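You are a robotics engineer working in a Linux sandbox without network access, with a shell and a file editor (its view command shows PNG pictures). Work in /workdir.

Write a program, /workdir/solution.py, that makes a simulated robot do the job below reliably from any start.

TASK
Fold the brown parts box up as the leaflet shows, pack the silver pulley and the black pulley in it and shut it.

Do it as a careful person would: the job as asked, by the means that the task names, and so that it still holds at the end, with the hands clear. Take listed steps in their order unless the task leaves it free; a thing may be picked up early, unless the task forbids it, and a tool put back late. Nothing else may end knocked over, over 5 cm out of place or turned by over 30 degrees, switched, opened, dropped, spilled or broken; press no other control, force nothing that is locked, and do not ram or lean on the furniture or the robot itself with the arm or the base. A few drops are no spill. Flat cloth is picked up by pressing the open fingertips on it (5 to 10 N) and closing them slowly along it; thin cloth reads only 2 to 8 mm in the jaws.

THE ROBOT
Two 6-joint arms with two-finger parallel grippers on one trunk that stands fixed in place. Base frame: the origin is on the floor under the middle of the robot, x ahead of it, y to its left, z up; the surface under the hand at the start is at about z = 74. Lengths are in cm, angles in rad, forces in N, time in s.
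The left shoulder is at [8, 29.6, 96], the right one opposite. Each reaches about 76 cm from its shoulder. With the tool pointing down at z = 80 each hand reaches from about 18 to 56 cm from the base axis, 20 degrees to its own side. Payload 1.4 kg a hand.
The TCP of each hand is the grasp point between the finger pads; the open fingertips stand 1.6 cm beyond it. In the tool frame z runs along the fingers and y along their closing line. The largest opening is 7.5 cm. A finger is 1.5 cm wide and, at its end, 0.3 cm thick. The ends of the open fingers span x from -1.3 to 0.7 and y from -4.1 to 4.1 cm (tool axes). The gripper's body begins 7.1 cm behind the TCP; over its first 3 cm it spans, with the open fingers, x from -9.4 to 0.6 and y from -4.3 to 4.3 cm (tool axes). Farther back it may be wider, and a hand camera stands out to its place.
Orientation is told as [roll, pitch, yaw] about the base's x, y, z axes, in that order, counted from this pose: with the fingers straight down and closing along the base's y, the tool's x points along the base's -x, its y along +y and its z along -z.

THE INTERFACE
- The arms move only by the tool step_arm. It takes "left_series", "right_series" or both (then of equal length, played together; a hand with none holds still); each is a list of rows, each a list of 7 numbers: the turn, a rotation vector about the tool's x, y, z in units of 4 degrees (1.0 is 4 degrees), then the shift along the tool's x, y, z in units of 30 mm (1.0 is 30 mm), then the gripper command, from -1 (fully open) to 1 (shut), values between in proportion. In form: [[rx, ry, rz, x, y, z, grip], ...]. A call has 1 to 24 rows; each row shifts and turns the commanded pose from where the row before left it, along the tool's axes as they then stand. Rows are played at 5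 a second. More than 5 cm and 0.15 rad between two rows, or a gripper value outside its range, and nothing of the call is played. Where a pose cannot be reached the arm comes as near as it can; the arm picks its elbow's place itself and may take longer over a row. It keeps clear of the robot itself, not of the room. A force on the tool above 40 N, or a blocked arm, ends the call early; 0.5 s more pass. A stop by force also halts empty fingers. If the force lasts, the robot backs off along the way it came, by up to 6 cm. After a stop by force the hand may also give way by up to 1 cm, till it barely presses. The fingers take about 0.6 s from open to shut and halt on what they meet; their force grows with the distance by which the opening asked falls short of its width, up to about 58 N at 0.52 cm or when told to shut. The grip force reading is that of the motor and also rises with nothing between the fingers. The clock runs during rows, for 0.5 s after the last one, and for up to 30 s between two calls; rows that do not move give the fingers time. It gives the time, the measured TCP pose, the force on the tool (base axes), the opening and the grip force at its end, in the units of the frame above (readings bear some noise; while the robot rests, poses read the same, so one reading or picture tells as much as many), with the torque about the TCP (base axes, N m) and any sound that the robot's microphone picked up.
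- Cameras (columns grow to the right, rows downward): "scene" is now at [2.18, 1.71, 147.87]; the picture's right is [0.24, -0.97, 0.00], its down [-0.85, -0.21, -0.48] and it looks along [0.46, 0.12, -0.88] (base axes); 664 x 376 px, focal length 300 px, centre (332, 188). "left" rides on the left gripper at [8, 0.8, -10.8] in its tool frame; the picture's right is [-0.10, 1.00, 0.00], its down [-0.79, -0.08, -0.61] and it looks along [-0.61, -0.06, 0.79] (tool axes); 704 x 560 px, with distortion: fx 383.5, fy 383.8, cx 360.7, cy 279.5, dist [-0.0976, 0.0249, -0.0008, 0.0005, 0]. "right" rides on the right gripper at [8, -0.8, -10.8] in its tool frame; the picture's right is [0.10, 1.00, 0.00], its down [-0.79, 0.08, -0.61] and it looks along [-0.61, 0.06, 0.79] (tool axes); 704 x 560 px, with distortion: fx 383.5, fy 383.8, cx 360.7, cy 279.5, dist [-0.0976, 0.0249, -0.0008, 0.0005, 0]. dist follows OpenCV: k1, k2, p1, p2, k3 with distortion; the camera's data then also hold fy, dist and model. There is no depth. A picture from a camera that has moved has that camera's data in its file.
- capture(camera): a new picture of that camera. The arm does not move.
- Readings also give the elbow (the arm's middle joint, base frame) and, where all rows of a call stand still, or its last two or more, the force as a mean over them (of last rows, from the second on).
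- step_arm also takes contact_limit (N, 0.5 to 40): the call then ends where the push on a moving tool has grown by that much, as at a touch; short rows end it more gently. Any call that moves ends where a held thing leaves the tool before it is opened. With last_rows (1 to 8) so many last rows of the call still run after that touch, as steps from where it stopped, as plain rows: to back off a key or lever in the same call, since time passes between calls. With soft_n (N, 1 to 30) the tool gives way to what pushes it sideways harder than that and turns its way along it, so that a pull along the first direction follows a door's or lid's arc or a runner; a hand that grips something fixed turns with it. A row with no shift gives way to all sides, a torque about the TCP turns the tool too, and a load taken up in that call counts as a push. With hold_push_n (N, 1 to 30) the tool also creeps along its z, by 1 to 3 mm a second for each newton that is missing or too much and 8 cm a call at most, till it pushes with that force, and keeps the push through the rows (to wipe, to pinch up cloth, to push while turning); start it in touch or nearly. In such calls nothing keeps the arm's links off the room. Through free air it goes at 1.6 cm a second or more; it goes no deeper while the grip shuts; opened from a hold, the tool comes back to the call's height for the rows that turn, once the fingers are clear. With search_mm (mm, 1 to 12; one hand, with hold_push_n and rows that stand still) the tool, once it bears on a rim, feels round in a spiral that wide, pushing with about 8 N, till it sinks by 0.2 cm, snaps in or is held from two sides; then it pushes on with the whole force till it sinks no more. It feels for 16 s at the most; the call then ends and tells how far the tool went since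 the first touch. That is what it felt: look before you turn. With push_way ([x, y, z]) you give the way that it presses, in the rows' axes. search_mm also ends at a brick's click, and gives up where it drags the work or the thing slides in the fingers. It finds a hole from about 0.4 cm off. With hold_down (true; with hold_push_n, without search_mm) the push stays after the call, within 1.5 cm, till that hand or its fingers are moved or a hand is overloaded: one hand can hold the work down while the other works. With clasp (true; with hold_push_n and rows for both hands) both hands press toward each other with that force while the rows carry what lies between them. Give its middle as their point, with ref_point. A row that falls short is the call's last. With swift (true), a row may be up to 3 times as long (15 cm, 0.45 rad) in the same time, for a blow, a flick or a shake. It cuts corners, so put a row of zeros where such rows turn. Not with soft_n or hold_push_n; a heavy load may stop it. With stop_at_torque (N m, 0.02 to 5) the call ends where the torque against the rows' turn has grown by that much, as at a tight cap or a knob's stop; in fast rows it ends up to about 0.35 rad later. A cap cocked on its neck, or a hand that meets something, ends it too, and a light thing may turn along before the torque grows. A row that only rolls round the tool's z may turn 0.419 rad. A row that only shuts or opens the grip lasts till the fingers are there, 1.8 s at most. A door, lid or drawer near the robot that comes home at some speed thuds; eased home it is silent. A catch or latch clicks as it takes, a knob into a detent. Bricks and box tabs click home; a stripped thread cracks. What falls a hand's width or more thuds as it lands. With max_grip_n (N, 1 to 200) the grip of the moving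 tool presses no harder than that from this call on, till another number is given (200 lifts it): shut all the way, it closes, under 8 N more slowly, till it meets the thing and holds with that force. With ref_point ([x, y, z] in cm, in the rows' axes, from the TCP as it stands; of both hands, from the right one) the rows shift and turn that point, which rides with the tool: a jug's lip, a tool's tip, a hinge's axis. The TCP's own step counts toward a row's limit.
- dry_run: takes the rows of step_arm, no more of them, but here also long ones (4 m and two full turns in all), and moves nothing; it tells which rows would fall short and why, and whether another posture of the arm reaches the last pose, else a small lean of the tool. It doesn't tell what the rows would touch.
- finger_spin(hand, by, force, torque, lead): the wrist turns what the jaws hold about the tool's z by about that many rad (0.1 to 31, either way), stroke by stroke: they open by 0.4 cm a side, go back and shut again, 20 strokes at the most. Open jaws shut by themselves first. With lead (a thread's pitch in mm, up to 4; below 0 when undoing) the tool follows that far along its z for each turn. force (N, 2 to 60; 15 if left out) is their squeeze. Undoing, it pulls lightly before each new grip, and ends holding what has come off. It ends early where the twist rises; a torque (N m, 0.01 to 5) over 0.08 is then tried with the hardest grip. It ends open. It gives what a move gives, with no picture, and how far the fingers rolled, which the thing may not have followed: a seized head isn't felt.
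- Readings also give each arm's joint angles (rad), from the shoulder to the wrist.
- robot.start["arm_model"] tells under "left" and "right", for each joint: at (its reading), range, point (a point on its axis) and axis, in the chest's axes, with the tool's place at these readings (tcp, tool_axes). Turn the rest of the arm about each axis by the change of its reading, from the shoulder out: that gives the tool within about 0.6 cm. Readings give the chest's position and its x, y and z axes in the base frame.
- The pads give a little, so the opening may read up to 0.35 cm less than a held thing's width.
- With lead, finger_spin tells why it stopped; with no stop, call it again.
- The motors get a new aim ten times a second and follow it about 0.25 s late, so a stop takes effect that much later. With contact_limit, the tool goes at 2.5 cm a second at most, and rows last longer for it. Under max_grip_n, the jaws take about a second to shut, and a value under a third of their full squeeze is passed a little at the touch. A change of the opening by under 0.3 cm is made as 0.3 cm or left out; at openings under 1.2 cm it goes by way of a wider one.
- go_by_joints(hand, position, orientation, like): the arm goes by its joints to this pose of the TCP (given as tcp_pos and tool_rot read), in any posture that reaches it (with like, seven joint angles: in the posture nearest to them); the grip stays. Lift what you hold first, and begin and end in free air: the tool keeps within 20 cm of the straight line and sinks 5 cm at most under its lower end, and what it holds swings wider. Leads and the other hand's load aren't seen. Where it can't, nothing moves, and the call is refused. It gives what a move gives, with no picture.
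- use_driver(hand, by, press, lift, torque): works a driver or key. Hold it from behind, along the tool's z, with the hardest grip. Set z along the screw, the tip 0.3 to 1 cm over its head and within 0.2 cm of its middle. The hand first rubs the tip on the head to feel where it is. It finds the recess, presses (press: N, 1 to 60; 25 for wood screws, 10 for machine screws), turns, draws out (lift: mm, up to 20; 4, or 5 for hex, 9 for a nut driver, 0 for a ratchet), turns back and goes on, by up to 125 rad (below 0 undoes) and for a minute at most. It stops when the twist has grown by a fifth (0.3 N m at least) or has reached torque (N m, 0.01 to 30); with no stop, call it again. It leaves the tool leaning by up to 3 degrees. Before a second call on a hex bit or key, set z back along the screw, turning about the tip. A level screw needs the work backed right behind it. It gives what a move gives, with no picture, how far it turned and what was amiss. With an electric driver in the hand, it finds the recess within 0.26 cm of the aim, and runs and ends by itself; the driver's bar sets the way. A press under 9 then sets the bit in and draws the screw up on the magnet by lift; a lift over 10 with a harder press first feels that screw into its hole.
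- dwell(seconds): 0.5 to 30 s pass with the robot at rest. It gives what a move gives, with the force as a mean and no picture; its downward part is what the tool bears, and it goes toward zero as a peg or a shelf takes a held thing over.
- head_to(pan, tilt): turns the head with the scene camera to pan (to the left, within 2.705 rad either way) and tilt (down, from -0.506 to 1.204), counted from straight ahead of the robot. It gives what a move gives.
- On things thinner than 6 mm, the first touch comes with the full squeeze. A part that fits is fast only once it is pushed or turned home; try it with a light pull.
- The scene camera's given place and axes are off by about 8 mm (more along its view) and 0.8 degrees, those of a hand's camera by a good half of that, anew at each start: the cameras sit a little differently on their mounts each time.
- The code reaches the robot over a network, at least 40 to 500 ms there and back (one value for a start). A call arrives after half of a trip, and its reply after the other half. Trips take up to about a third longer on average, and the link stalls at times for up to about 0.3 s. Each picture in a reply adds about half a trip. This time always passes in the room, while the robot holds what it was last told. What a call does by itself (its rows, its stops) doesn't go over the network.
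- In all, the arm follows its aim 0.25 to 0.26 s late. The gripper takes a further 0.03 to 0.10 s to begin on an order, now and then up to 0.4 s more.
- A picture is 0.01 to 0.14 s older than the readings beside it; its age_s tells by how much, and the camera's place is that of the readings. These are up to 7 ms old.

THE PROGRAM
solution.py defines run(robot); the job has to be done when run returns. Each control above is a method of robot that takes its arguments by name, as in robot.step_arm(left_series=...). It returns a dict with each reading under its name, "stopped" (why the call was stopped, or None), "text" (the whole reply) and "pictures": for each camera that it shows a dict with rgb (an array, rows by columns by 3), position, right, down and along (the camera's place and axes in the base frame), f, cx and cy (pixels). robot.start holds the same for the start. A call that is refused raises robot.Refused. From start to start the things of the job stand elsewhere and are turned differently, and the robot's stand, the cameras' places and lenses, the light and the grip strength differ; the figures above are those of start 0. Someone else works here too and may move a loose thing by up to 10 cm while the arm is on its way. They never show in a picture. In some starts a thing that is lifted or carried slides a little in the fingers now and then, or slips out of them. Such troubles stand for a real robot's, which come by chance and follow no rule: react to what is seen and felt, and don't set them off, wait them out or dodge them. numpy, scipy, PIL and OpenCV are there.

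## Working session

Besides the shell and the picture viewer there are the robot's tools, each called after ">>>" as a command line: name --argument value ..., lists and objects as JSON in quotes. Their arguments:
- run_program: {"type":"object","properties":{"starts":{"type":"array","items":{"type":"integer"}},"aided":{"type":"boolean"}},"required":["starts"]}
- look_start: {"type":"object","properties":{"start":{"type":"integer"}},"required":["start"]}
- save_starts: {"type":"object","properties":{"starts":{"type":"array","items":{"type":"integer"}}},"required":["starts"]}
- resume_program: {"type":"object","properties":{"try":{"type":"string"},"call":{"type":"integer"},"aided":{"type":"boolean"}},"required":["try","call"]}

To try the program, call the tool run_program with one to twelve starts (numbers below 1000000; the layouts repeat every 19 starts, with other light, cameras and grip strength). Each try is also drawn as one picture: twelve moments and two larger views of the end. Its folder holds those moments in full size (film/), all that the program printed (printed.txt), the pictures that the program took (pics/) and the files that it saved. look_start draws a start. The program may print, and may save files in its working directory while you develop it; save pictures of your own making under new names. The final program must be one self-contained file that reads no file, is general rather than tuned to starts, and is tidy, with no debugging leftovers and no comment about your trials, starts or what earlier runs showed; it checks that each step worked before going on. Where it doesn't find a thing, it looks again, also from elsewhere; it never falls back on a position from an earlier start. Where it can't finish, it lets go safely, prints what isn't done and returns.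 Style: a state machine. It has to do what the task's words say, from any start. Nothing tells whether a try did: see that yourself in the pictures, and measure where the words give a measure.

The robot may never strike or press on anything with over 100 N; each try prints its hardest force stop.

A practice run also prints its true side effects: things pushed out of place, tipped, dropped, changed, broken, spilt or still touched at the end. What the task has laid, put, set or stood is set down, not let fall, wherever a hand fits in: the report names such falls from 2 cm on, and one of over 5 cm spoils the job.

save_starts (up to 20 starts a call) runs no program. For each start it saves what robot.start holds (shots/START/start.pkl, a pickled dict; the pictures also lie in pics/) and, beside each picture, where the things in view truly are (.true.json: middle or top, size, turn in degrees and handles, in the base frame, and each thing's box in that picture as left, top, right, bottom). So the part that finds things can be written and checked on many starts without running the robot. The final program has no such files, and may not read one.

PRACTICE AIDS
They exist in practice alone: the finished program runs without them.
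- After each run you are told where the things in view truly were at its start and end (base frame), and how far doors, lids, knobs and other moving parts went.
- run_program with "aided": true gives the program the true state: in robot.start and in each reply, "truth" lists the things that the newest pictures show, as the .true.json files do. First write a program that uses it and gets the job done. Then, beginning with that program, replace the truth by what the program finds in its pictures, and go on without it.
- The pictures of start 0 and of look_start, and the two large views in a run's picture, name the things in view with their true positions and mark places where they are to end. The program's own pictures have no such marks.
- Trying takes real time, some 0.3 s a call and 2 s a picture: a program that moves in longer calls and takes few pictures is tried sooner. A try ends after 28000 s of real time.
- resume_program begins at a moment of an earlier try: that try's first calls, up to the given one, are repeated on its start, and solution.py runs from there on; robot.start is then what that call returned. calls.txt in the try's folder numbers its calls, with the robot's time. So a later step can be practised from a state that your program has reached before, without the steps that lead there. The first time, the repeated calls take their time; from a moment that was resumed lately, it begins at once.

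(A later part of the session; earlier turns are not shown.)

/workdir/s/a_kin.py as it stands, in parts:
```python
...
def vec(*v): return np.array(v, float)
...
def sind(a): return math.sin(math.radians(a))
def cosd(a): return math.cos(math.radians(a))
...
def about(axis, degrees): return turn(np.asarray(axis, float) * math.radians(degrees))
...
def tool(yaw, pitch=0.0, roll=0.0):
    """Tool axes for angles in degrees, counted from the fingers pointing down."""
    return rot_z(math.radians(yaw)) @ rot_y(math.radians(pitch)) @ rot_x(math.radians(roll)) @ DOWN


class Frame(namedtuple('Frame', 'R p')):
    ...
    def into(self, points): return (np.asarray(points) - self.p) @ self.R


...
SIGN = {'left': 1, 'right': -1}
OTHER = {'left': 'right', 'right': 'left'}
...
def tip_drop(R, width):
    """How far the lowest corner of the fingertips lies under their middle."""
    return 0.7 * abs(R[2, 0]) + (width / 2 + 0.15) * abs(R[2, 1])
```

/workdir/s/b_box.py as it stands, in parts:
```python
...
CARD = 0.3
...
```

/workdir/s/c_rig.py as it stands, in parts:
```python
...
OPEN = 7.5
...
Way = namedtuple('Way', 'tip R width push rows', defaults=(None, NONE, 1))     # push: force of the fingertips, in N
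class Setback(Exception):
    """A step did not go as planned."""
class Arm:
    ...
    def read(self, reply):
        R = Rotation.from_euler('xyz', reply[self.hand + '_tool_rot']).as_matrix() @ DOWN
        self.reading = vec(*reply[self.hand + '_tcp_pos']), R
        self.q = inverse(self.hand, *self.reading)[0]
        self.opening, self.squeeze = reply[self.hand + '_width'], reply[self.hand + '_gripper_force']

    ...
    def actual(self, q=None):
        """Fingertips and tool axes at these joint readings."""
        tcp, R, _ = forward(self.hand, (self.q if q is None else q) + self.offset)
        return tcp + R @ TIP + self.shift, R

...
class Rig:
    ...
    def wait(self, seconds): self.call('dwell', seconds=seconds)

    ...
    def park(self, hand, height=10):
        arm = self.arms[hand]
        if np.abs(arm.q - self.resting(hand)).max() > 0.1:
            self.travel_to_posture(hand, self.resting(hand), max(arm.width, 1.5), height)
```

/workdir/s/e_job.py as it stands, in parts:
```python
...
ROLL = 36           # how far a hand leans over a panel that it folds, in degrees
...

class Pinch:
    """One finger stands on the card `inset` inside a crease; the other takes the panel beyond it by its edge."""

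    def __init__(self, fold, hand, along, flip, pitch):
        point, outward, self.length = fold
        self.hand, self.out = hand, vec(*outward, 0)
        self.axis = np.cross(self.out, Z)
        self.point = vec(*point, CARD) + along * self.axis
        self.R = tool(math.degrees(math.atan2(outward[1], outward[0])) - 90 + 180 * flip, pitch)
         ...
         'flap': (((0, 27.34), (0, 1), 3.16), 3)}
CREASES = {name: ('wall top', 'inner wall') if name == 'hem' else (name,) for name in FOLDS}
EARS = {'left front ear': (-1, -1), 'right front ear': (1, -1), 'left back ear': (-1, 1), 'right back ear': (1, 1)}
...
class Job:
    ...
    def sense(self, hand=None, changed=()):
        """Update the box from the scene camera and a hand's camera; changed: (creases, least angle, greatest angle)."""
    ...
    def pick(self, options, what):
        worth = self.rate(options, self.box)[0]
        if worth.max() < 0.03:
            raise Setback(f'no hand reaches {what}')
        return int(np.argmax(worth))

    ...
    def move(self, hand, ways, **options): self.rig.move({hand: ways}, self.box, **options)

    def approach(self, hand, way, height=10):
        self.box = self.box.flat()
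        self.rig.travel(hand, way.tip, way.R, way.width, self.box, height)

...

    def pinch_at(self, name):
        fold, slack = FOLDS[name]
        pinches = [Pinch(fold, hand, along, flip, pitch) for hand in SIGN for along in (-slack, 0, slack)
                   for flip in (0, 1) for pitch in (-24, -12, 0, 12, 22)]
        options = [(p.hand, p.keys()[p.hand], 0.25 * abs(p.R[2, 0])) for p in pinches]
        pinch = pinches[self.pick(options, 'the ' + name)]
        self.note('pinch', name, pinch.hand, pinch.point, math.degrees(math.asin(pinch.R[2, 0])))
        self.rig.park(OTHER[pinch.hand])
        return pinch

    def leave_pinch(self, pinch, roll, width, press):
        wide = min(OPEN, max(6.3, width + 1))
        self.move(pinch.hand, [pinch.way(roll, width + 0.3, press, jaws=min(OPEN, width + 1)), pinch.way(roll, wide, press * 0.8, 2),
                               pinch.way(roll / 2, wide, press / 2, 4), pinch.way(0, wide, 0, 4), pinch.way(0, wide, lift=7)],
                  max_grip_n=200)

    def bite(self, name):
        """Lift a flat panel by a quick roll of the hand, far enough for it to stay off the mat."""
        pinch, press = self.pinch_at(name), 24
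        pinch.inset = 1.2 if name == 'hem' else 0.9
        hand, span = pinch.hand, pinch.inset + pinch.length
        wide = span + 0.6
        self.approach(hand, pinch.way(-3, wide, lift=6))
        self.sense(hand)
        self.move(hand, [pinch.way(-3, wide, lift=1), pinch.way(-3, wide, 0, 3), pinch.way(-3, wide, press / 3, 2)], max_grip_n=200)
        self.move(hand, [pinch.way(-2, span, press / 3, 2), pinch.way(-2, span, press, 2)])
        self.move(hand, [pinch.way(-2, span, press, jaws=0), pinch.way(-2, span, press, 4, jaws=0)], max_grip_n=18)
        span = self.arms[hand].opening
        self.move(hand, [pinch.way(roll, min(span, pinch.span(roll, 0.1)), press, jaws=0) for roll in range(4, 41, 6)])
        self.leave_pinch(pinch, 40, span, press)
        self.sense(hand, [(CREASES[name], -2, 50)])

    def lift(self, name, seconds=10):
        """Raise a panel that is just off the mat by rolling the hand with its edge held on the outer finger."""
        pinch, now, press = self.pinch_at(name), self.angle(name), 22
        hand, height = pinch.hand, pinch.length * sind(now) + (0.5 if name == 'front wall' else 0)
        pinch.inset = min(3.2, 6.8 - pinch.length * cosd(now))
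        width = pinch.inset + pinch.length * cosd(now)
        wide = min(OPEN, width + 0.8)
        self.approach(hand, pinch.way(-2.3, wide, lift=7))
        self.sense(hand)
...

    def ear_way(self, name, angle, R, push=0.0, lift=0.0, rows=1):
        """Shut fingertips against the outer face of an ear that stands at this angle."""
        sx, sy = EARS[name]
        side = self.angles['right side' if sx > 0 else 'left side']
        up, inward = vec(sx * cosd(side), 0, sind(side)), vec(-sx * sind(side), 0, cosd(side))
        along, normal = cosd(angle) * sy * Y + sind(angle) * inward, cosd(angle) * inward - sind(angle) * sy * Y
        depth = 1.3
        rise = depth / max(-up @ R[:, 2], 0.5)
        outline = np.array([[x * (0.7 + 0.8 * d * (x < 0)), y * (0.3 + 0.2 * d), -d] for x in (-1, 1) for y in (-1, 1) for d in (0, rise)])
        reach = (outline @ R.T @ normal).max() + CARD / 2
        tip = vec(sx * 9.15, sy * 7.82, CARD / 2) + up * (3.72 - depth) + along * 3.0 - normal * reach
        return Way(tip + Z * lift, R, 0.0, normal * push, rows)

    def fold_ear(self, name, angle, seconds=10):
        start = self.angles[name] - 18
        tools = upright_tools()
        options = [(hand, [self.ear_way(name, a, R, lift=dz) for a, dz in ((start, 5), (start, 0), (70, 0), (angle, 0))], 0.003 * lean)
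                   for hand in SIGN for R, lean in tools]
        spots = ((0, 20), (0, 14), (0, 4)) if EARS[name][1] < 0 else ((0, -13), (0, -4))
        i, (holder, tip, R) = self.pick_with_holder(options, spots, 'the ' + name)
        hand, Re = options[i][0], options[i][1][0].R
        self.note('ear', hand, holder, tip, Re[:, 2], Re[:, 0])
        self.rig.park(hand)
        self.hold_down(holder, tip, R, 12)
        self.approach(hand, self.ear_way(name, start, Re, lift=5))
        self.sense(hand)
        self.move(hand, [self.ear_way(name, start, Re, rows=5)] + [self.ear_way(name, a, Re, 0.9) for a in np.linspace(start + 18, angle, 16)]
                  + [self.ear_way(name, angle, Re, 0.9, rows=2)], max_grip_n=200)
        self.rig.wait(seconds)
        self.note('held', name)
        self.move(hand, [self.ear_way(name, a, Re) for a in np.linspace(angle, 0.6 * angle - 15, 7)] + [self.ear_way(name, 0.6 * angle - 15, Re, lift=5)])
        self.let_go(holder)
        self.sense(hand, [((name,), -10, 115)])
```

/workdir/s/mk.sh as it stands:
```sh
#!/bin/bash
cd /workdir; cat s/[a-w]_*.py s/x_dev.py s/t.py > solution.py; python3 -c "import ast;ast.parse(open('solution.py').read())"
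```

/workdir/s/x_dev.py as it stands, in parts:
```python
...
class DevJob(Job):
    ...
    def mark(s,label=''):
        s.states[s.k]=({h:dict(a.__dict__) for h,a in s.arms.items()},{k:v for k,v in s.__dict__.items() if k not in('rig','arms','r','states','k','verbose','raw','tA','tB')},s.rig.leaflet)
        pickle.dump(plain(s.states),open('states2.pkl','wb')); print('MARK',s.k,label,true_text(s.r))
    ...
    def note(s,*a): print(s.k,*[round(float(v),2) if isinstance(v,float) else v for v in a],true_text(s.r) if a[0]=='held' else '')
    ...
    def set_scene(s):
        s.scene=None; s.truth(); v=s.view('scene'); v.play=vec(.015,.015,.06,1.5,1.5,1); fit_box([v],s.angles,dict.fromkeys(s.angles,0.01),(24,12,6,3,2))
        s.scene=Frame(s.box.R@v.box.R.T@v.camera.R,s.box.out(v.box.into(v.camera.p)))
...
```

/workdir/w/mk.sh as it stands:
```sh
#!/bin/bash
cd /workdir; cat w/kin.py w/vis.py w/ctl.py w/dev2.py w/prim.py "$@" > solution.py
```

```bash
cd /workdir; python3 - <<'E'
s=open('s/e_job.py').read()
a=s.index("class Pinch:"); b=s.index("CREASES = ")
s=s[:a]+'''BRIDGE = 0.66      # width of the wall top


class Pinch:
    """One finger stands on the card `inset` inside a crease; the other takes the panel beyond it by its edge."""

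    def __init__(self, fold, hand, along, flip, pitch):
        self.fold, self.hand, self.out = fold, hand, vec(*fold.outward, 0)
        self.axis = np.cross(self.out, Z)
        self.point = vec(*fold.point, CARD) + along * self.axis
        self.R = tool(math.degrees(math.atan2(self.out[1], self.out[0])) - 90 + 180 * flip, pitch)
        self.inset = 3.0

    def way(self, roll, width, press=0.0, rows=1, jaws=None, lift=0.0):
        Q = about(self.axis, roll)
        tip = self.point - self.inset * self.out + Q @ (self.out * width / 2 + Z * tip_drop(self.R, 0)) + Z * lift
        return Way(tip, Q @ self.R, width if jaws is None else jaws, -Z * press, rows)

    def keys(self): return [self.way(0, 6, lift=7), self.way(-3, 6, lift=-3), self.way(ROLL + 4, 4, lift=-3)]

    def edge(self, angle, short=0.0):
        """How far out from the crease and how high over the card the panel's outer face is, that short of its edge."""
        along, bridge, rise = self.fold.length - short, self.fold.bridge, self.fold.rise - CARD / 2
        return (bridge * cosd(angle / 2) + along * cosd(angle) - rise * sind(angle),
                bridge * sind(angle / 2) + along * sind(angle) + rise * cosd(angle) - CARD / 2)

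    def touching(self, angle, height, short=0.0):
        """Roll and opening at which that point of the panel lies that high on the outer finger."""
        out, up = self.edge(angle, short)
        span = math.hypot(self.inset + out, up)
        return math.degrees(math.atan2(up, self.inset + out) - math.asin(min(1, height / span))), math.sqrt(max(span ** 2 - height ** 2, 0))

    def inner_finger(self, tip, R, width):
        """How far inside the crease the inner finger stands."""
        return max((self.point - tip + side * R[:, 1] * width / 2) @ self.out for side in (-1, 1))


# slack: how far along the crease a pinch may sit; inset: how far inside it the inner finger may stand
Fold = namedtuple('Fold', 'point outward length slack inset bridge rise', defaults=(5.0, 0.0, 0.0))
FOLDS = {'right side': Fold((9.15, 0), (1, 0), 3.92, 4), 'left side': Fold((-9.15, 0), (-1, 0), 3.92, 4),
         'hem': Fold((0, -12.07), (0, -1), 3.74, 1, 3.2, BRIDGE), 'front wall': Fold((0, -8.16), (0, -1), 4.5, 1, rise=0.6),
         'right wing': Fold((8.68, 20.8), (1, 0), 3.14, 2.5), 'left wing': Fold((-8.68, 20.8), (-1, 0), 3.14, 2.5),
         'flap': Fold((0, 27.34), (0, 1), 3.16, 3)}
'''+s[b:]
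s=s.replace("in rad\n\n\nBRIDGE","in rad\nBRIDGE")
a=s.index("    def pinch_at(self, name):"); b=s.index("    def ear_way(")
s=s[:a]+'''    def pinch_at(self, name):
        fold = FOLDS[name]
        pinches = [Pinch(fold, hand, along, flip, pitch) for hand in SIGN for along in (-fold.slack, 0, fold.slack)
                   for flip in (0, 1) for pitch in (-24, -12, 0, 12, 22)]
        pinch = pinches[self.pick([(p.hand, p.keys(), 0.25 * abs(p.R[2, 0])) for p in pinches], 'the ' + name)]
        self.note('pinch', name, pinch.hand, pinch.point, math.degrees(math.asin(pinch.R[2, 0])))
        self.rig.park(OTHER[pinch.hand])
        return pinch

    def hover(self, hand, way):
        self.approach(hand, way)
        self.sense(hand)

    def leave_pinch(self, pinch, name, roll, width, press, most):
        wide = min(OPEN, max(6.3, width + 1))
        self.move(pinch.hand, [pinch.way(roll, width + 0.3, press, jaws=min(OPEN, width + 1)), pinch.way(roll, wide, press * 0.8, 2),
                               pinch.way(roll / 2, wide, press / 2, 4), pinch.way(0, wide, 0, 4), pinch.way(0, wide, lift=7)],
                  max_grip_n=200)
        self.sense(pinch.hand, [(CREASES[name], -1, most)])

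    def bite(self, name):
        """Take a flat panel by its cut edge and roll the hand, far enough for the panel to stay off the mat."""
        pinch, now, press = self.pinch_at(name), max(self.angle(name), 0), 32
        pinch.inset = 0.9
        hand, span = pinch.hand, pinch.inset + pinch.edge(now)[0]
        wide, dip = span + 0.6, -20 / span
        self.hover(hand, pinch.way(dip, wide, lift=6))
        self.move(hand, [pinch.way(dip, wide, lift=1), pinch.way(dip, wide, 0, 3), pinch.way(dip, wide, press / 3, 2),
                         pinch.way(dip, span, press / 3, 2), pinch.way(dip, span, press, 2)], max_grip_n=200)
        self.move(hand, [pinch.way(dip, span, press, jaws=0), pinch.way(dip, span, press, 4, jaws=0)], max_grip_n=25)
        span = self.arms[hand].opening
        self.move(hand, [pinch.way(roll, span, press, jaws=0) for roll in range(0, 33, 4)])
        if self.arms[hand].opening > pinch.fold.length - 1:
            self.rig.wait(5)
        self.note('held', name, self.arms[hand].opening)
        self.leave_pinch(pinch, name, 32, span, press, 50)

    def lift(self, name):
        """Raise a panel that is just off the mat by rolling the hand with its edge held on the outer finger."""
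        pinch, now, press = self.pinch_at(name), self.angle(name), 26
        hand, (out, height) = pinch.hand, pinch.edge(now)
        pinch.inset = min(2.8, 6.8 - out)
        wide, width, roll = min(OPEN, pinch.inset + out + 0.8), pinch.inset + out - 0.5, min(3, 3 * height - 1.5)
        self.hover(hand, pinch.way(-2.3, wide, lift=7))
        self.move(hand, [pinch.way(-2.3, wide, lift=1), pinch.way(-2.3, wide, 0, 3), pinch.way(roll, wide, press, 5),
                         pinch.way(roll, width, press), pinch.way(roll, width, press)], max_grip_n=200)
        pinch.inset, ways = self.arms[hand].opening - out - 0.1, []
        for angle in np.arange(now + 6, 88, 6):
            if roll < ROLL - 2:
                roll, span = pinch.touching(angle, height)
                width = min(width, span - 0.012 * (angle - now))
                ways.append(pinch.way(roll + width / 2, width, press))
        self.move(hand, ways + ways[-1:])
        self.rig.wait(10)
        self.note('held', name)
        self.leave_pinch(pinch, name, roll, width, press, 75)

    def fold(self, name, angle):
        """Bend a panel that stands well up over to that angle and hold it there, so that the crease sets."""
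        pinch, now, press = self.pinch_at(name), self.angle(name), 22
        hand, arm, (out, height) = pinch.hand, self.arms[pinch.hand], pinch.edge(min(now, 90))
        pinch.inset = min(pinch.fold.inset, 6.7 - out)
        wide, steep = min(OPEN, pinch.inset + max(out, 0.3) + 1), min(angle, 118)
        self.hover(hand, pinch.way(-2.3, wide, lift=7))
        self.move(hand, [pinch.way(-2.3, wide, lift=1), pinch.way(-2.3, wide, 0, 3), pinch.way(3, wide, press, 5)], max_grip_n=200)

        def inner_finger(): return pinch.inner_finger(self.box.into(arm.actual()[0]), self.box.R.T @ arm.actual()[1], arm.opening)
        def short(): return max(0.9, pinch.fold.length + pinch.fold.bridge - CARD - pinch.inset * sind(ROLL))
        bias, ways = inner_finger() - pinch.inset, []
        for t in np.linspace(0.1, 1, 10):
            roll, width = pinch.touching(now + t * (steep - now), (1 - t) * height + t * short())
            ways.append(pinch.way(min(roll, ROLL) + 2, width, press))
        self.move(hand, ways + ways[-1:])
        for stage in np.array_split(np.arange(angle, 122, -7)[::-1], 2):
            if len(stage):
                pinch.inset = min(inner_finger() - bias, pinch.inset)
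                self.note('held', 'inset', pinch.inset, arm.opening, arm.squeeze)
                roll, width = pinch.touching(stage[-1], 0, short())
                self.move(hand, [pinch.way(r + 2, w, press, 2) for r, w in (pinch.touching(a, 0, short()) for a in stage)])
        self.rig.wait(18)
        self.note('held', name, arm.opening, arm.squeeze)
        self.leave_pinch(pinch, name, roll, width, press, 0.75 * angle)

    def crease(self, name, goal, most):
        """Work on a panel till it stays at the goal angle, bending it no farther than `most`."""
        for _ in range(8):
            now = self.angle(name)
            if now >= goal:
                return
            if name != 'front wall' and now < 9:
                self.bite(name)
            elif now < 30:
                self.lift(name)
            else:
                self.fold(name, most)
            self.mark(name)
        raise Setback(f'the {name} does not stay up')

'''+s[b:]
s=s.replace("""        self.approach(hand, self.ear_way(name, start, Re, lift=5))
        self.sense(hand)
""","""        self.hover(hand, self.ear_way(name, start, Re, lift=5))
""")
open('s/e_job.py','w').write(s)
E
cat > s/t.py <<'E'
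def run(robot):
    j=DevJob(robot,'042',120); j.set_scene()
    for n in ('left front ear','right back ear','left back ear'):
        j.fold_ear(n,140); j.mark(n)
    j.crease('hem',85,165)
    j.crease('front wall',42,88)
E
s/mk.sh
```

```text
(no output)
```

>>> resume_program --try "042_start6" --call 120 --aided true

```text
start 6: the program crashed; ended at 700 s after 121 calls; force stops 0; side effects: none; picture: runs/050_start6/film.png
truly, at the start (base frame, cm): brown parts box middle [34.8, 3.3, 74.1], turned -19.0 degrees; silver pulley middle [51.8, -10.0, 75.3], turned 134.0 degrees; brown parts box inside top [34.9, 3.5, 74.3], turned -19.0 degrees; black pulley middle [29.3, -18.9, 75.3], turned 109.0 degrees; brown parts box left back ear middle [27.6, 16.4, 74.1], turned to 0.0 degrees (shut 90.0, open 0.0); brown parts box back wall middle [38.1, 12.9, 74.1], turned to -0.0 degrees (shut 90.0, open 0.0); brown parts box left side middle [24.3, 6.9, 74.1], turned to 0.0 degrees (shut 90.0, open 0.0); brown parts box left lid wing middle [31.7, 25.5, 74.1], turned to 0.0 degrees (shut 90.0, open 0.0); brown parts box lid middle [41.2, 22.0, 74.1], turned to 0.0 degrees (shut 90.0, open 0.0); brown parts box inner wall middle [30.1, -10.5, 74.1], turned to 0.0 degrees (shut 90.0, open 0.0); brown parts box right back ear middle [48.6, 9.3, 74.1], turned to 0.0 degrees (shut 90.0, open 0.0); brown parts box left front ear middle [21.0, -2.8, 74.1], turned to 0.0 degrees (shut 90.0, open 0.0); brown parts box wall top middle [30.8, -8.4, 74.1], turned to 0.0 degrees (shut 90.0, open 0.0); brown parts box front wall middle [31.6, -6.3, 74.1], turned to -0.0 degrees (shut 90.0, open 0.0); brown parts box right side middle [45.3, -0.3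, 74.1], turned to 0.0 degrees (shut 90.0, open 0.0); brown parts box right lid wing middle [50.9, 19.0, 74.1], turned to 0.0 degrees (shut 90.0, open 0.0)
truly, at the end (base frame, cm): brown parts box middle [41.8, 13.7, 74.2], turned -5.0 degrees; silver pulley middle [51.8, -10.0, 75.3], turned 134.0 degrees; brown parts box inside top [41.8, 13.9, 74.3], turned -5.0 degrees; black pulley middle [29.3, -18.9, 75.3], turned 109.0 degrees; brown parts box inner wall middle [40.8, 0.9, 76.1], turned to 85.4 degrees (shut 90.0, open 0.0); brown parts box wall top middle [40.8, 1.4, 74.2], turned to 1.3 degrees (shut 90.0, open 0.0); brown parts box front wall middle [41.0, 3.6, 74.2], turned to 0.0 degrees (shut 90.0, open 0.0); brown parts box right front ear middle [48.4, 4.7, 76.6], turned to 75.7 degrees (shut 90.0, open 0.0); brown parts box left front ear middle [31.4, 4.3, 76.0], turned to 0.6 degrees (shut 90.0, open 0.0); brown parts box right side middle [51.4, 12.9, 76.1], turned to 76.0 degrees (shut 90.0, open 0.0); brown parts box left side middle [32.2, 14.5, 76.1], turned to 75.4 degrees (shut 90.0, open 0.0); brown parts box right back ear middle [49.9, 21.2, 76.6], turned to 82.5 degrees (shut 90.0, open 0.0); brown parts box left back ear middle [35.0, 22.5, 76.6], turned to 80.0 degrees (shut 90.0, open 0.0); brown parts box back wall middle [42.7, 23.8, 74.2], turned to -0.0 degrees (shut 90.0, open 0.0); leaflet middle [71.7, 10.3, 87.3], turned -97.0 degrees; brown parts box lid middle [43.5, 33.4, 74.1], turned to 0.0 degrees (shut 90.0, open 0.0)
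truly, parts that move: brown parts box left back ear turns from 90 (shut) to 0 (open) degrees: 0 at the start, -0.5 to 135.9 on the way, 80 at the end; brown parts box back wall turns from 90 (shut) to 0 (open) degrees: -0 at the start, -0.2 to -0 on the way, -0 at the end; brown parts box left side turns from 90 (shut) to 0 (open) degrees: 0 at the start, 0 to 112 on the way, 75.4 at the end; brown parts box left lid wing turns from 90 (shut) to 0 (open) degrees: 0 at the start, 0 to 0 on the way, 0 at the end; brown parts box lid turns from 90 (shut) to 0 (open) degrees: 0 at the start, -0.1 to 0.1 on the way, 0 at the end; brown parts box inner wall turns from 90 (shut) to 0 (open) degrees: 0 at the start, -0.1 to 143 on the way, 85.4 at the end; brown parts box right back ear turns from 90 (shut) to 0 (open) degrees: 0 at the start, 0 to 140.1 on the way, 82.5 at the end; brown parts box left front ear turns from 90 (shut) to 0 (open) degrees: 0 at the start, -0.5 to 1.2 on the way, 0.6 at the end
W=102 B(41.8,13.7,74.2,-5.0,0)
203 held inset 2.62 2.42 1.5 LS=75 RS=76 RFE=76 LBE=80 RBE=82 WT=8 IW=123 B(41.8,13.7,74.2,-5.0,0)
205 held hem 1.83 0.1 LS=75 RS=76 RFE=76 LBE=80 RBE=82 WT=7 IW=138 B(41.8,13.7,74.2,-5.0,0)
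  see 208 left [ 0.24  0.04 -0.04] 403/0.11 441/0.46 WT=80
MARK 208 hem LS=75 RS=76 RFE=76 LBE=80 RBE=82 IW=82 B(41.8,13.7,74.2,-5.0,0)
208 pinch hem left [  1.   -12.07   0.3 ] 0.0 
  see 211 left [ 0.24  0.27 -0.05] 414/0.14 457/0.45
213 held inset 3.17 3.72 0.0 LS=75 RS=76 RFE=76 LBE=80 RBE=82 WT=4 IW=110 B(41.8,13.7,74.2,-5.0,0)
214 held inset 3.03 2.71 0.0 LS=75 RS=76 RFE=76 LBE=80 RBE=82 WT=6 IW=126 B(41.8,13.7,74.2,-5.0,0)
216 held hem 2.06 0.0 LS=75 RS=76 RFE=76 LBE=80 RBE=82 WT=6 IW=140 B(41.8,13.7,74.2,-5.0,0)
  see 219 left [0.19 0.05 0.11] 417/0.12 456/0.56 WT=82 BAD LBE 75 true 80
MARK 219 hem LS=75 RS=76 RFE=76 LBE=80 RBE=82 IW=84 B(41.8,13.7,74.2,-5.0,0)
219 pinch hem left [  1.   -12.07   0.3 ] 0.0 
  see 222 left [-0.01  0.    0.29] 399/0.16 462/0.56 BAD LBE 74 true 80
224 held inset 3.19 3.59 0.1 LS=75 RS=76 RFE=76 LBE=80 RBE=82 WT=5 IW=112 B(41.8,13.7,74.2,-5.0,0)
225 held inset 3.06 2.6 0.1 LS=75 RS=76 RFE=76 LBE=80 RBE=82 WT=6 IW=129 B(41.8,13.7,74.2,-5.0,0)
227 held hem 1.95 0.0 LS=75 RS=76 RFE=76 LBE=80 RBE=82 WT=6 IW=143 B(41.8,13.7,74.2,-5.0,0)
  see 230 left [0.18 0.03 0.13] 393/0.15 444/0.55 WT=84 BAD LBE 74 true 80
MARK 230 hem LS=75 RS=76 RFE=76 LBE=80 RBE=82 IW=85 B(41.8,13.7,74.2,-5.0,0)
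230 pinch hem left [  1.   -12.07   0.3 ] 0.0 
  see 233 left [0.06 0.07 0.14] 376/0.18 463/0.56 BAD LBE 74 true 80
235 held inset 3.18 3.76 0.1 LS=75 RS=76 RFE=76 LBE=80 RBE=82 WT=4 IW=108 B(41.8,13.7,74.2,-5.0,0)
236 held inset 3.02 2.58 0.1 LS=75 RS=76 RFE=76 LBE=80 RBE=82 WT=5 IW=127 B(41.8,13.7,74.2,-5.0,0)
238 held hem 1.93 0.0 LS=75 RS=76 RFE=76 LBE=80 RBE=82 WT=6 IW=142 B(41.8,13.7,74.2,-5.0,0)
  see 241 left [0.18 0.01 0.13] 382/0.15 449/0.56 WT=84 BAD LBE 74 true 80
MARK 241 hem LS=75 RS=76 RFE=76 LBE=80 RBE=82 IW=85 B(41.8,13.7,74.2,-5.0,0)
Traceback (most recent call last):
  File "solution.py", line 968, in run
    j.crease('hem',85,165)
    ~~~~~~~~^^^^^^^^^^^^^^
  File "solution.py", line 845, in crease
    raise Setback(f'the {name} does not stay up')
<run_path>.Setback: the hem does not stay up
```

```bash
cd /workdir; ls s w; wc -l s/*.py; cat runs/050_start6/printed.txt | head -150
```

```text
s:
a_kin.py
b_box.py
c_rig.py
d_eye.py
e_job.py
mk.sh
t.py
x_dev.py

w:
a.png
ana1.py
ana2.py
ana3.py
ana4.py
col.npy
crops.py
ctl.py
dev.py
dev2.py
e.py
feas.py
fitcol.py
kin.py
last.sh
lib0.py
m0.png
m1.png
mk.sh
mont.py
off.npy
off.py
outline.py
prim.py
rect.py
rect2.py
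replay.py
t1.py
t2.py
vis.py
  124 s/a_kin.py
   82 s/b_box.py
  192 s/c_rig.py
  175 s/d_eye.py
  306 s/e_job.py
    6 s/t.py
   84 s/x_dev.py
  969 total
122 pair the left front ear 0.3 
122 ear right left [ 0.  20.   0.3] [ 0.  0. -1.] [-0. -1.  0.] 
129 held left front ear LS=112 RFE=76 B(40.1,11.1,74.2,-2.0,0)
  see 133 right [ 0.01 -0.14 -0.09] 359/0.62 266/0.81 LFE=-0
MARK 133 left front ear LS=81 RFE=76 B(40.2,11.1,74.2,-2.0,0)
133 pair the right back ear 0.3 
133 ear left right [  0.  -13.    0.3] [ 0.  0. -1.] [-0.5  -0.87  0.  ] 
142 held right back ear LS=81 RS=71 RFE=76 RBE=140 B(40.2,11.1,74.2,-2.0,0)
  see 146 left [-0.01  0.53 -0.11] 224/0.38 423/0.68 RBE=83
MARK 146 right back ear LS=81 RS=71 RFE=76 RBE=83 B(40.2,11.1,74.2,-2.0,0)
146 pair the left back ear 0.3 
146 ear left right [  0.  -13.    0.3] [ 0.  0. -1.] [-0.5  -0.87  0.  ] 
154 held left back ear LS=76 RS=71 RFE=76 LBE=136 RBE=83 B(40.2,11.1,74.2,-2.0,0)
  see 158 left [-0.2   0.57 -0.27] 298/0.54 434/0.60 LBE=81
MARK 158 left back ear LS=75 RS=71 RFE=76 LBE=81 RBE=83 B(40.2,11.1,74.2,-2.0,0)
158 pinch hem left [  0.   -12.07   0.3 ] 0.0 
166 held hem 2.81 LS=75 RS=72 RFE=75 LBE=80 RBE=83 WT=6 IW=30 B(40.3,11.4,74.1,-3.0,0)
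  see 169 left [ 0.32  0.03 -0.04] 182/0.58 287/0.78 WT=8
MARK 169 hem LS=75 RS=76 RFE=76 LBE=80 RBE=83 IW=10 B(41.2,12.1,74.2,-5.0,0)
169 pinch hem left [  0.   -12.07   0.3 ] 0.0 
176 held hem 2.73 LS=75 RS=76 RFE=76 LBE=80 RBE=83 WT=4 IW=46 B(41.3,12.4,74.2,-5.0,0)
  see 179 left [ 0.33 -0.15 -0.11] 186/0.37 278/0.78 WT=30 BAD WT 14 true -0 BAD IW 16 true 22
MARK 179 hem LS=75 RS=76 RFE=76 LBE=80 RBE=83 IW=22 B(41.7,12.8,74.2,-5.0,0)
179 pinch hem left [  0.   -12.07   0.3 ] 0.0 
185 held hem LS=75 RS=76 RFE=76 LBE=80 RBE=82 WT=10 IW=59 B(41.8,13.6,74.2,-5.0,0)
  see 188 left [ 0.24  0.07 -0.08] 202/0.51 277/0.70 WT=29
MARK 188 hem LS=75 RS=76 RFE=76 LBE=80 RBE=82 IW=32 B(41.8,13.6,74.2,-5.0,0)
188 pinch hem left [  1.   -12.07   0.3 ] 0.0 
194 held hem LS=75 RS=76 RFE=76 LBE=80 RBE=82 WT=12 IW=83 B(41.8,13.7,74.2,-5.0,0)
  see 197 left [ 0.32  0.09 -0.12] 246/0.35 307/0.69 WT=46
MARK 197 hem LS=75 RS=76 RFE=76 LBE=80 RBE=82 IW=48 B(41.8,13.7,74.2,-5.0,0)
197 pinch hem left [  1.   -12.07   0.3 ] 0.0 
202 held inset 2.87 3.57 0.0 LS=75 RS=76 RFE=76 LBE=80 RBE=82 WT=10 IW=102 B(41.8,13.7,74.2,-5.0,0)
203 held inset 2.62 2.42 1.5 LS=75 RS=76 RFE=76 LBE=80 RBE=82 WT=8 IW=123 B(41.8,13.7,74.2,-5.0,0)
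205 held hem 1.83 0.1 LS=75 RS=76 RFE=76 LBE=80 RBE=82 WT=7 IW=138 B(41.8,13.7,74.2,-5.0,0)
  see 208 left [ 0.24  0.04 -0.04] 403/0.11 441/0.46 WT=80
MARK 208 hem LS=75 RS=76 RFE=76 LBE=80 RBE=82 IW=82 B(41.8,13.7,74.2,-5.0,0)
208 pinch hem left [  1.   -12.07   0.3 ] 0.0 
  see 211 left [ 0.24  0.27 -0.05] 414/0.14 457/0.45
213 held inset 3.17 3.72 0.0 LS=75 RS=76 RFE=76 LBE=80 RBE=82 WT=4 IW=110 B(41.8,13.7,74.2,-5.0,0)
214 held inset 3.03 2.71 0.0 LS=75 RS=76 RFE=76 LBE=80 RBE=82 WT=6 IW=126 B(41.8,13.7,74.2,-5.0,0)
216 held hem 2.06 0.0 LS=75 RS=76 RFE=76 LBE=80 RBE=82 WT=6 IW=140 B(41.8,13.7,74.2,-5.0,0)
  see 219 left [0.19 0.05 0.11] 417/0.12 456/0.56 WT=82 BAD LBE 75 true 80
MARK 219 hem LS=75 RS=76 RFE=76 LBE=80 RBE=82 IW=84 B(41.8,13.7,74.2,-5.0,0)
219 pinch hem left [  1.   -12.07   0.3 ] 0.0 
  see 222 left [-0.01  0.    0.29] 399/0.16 462/0.56 BAD LBE 74 true 80
224 held inset 3.19 3.59 0.1 LS=75 RS=76 RFE=76 LBE=80 RBE=82 WT=5 IW=112 B(41.8,13.7,74.2,-5.0,0)
225 held inset 3.06 2.6 0.1 LS=75 RS=76 RFE=76 LBE=80 RBE=82 WT=6 IW=129 B(41.8,13.7,74.2,-5.0,0)
227 held hem 1.95 0.0 LS=75 RS=76 RFE=76 LBE=80 RBE=82 WT=6 IW=143 B(41.8,13.7,74.2,-5.0,0)
  see 230 left [0.18 0.03 0.13] 393/0.15 444/0.55 WT=84 BAD LBE 74 true 80
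MARK 230 hem LS=75 RS=76 RFE=76 LBE=80 RBE=82 IW=85 B(41.8,13.7,74.2,-5.0,0)
230 pinch hem left [  1.   -12.07   0.3 ] 0.0 
  see 233 left [0.06 0.07 0.14] 376/0.18 463/0.56 BAD LBE 74 true 80
235 held inset 3.18 3.76 0.1 LS=75 RS=76 RFE=76 LBE=80 RBE=82 WT=4 IW=108 B(41.8,13.7,74.2,-5.0,0)
236 held inset 3.02 2.58 0.1 LS=75 RS=76 RFE=76 LBE=80 RBE=82 WT=5 IW=127 B(41.8,13.7,74.2,-5.0,0)
238 held hem 1.93 0.0 LS=75 RS=76 RFE=76 LBE=80 RBE=82 WT=6 IW=142 B(41.8,13.7,74.2,-5.0,0)
  see 241 left [0.18 0.01 0.13] 382/0.15 449/0.56 WT=84 BAD LBE 74 true 80
MARK 241 hem LS=75 RS=76 RFE=76 LBE=80 RBE=82 IW=85 B(41.8,13.7,74.2,-5.0,0)
Traceback (most recent call last):
  File "solution.py", line 968, in run
    j.crease('hem',85,165)
    ~~~~~~~~^^^^^^^^^^^^^^
  File "solution.py", line 845, in crease
    raise Setback(f'the {name} does not stay up')
<run_path>.Setback: the hem does not stay up
```

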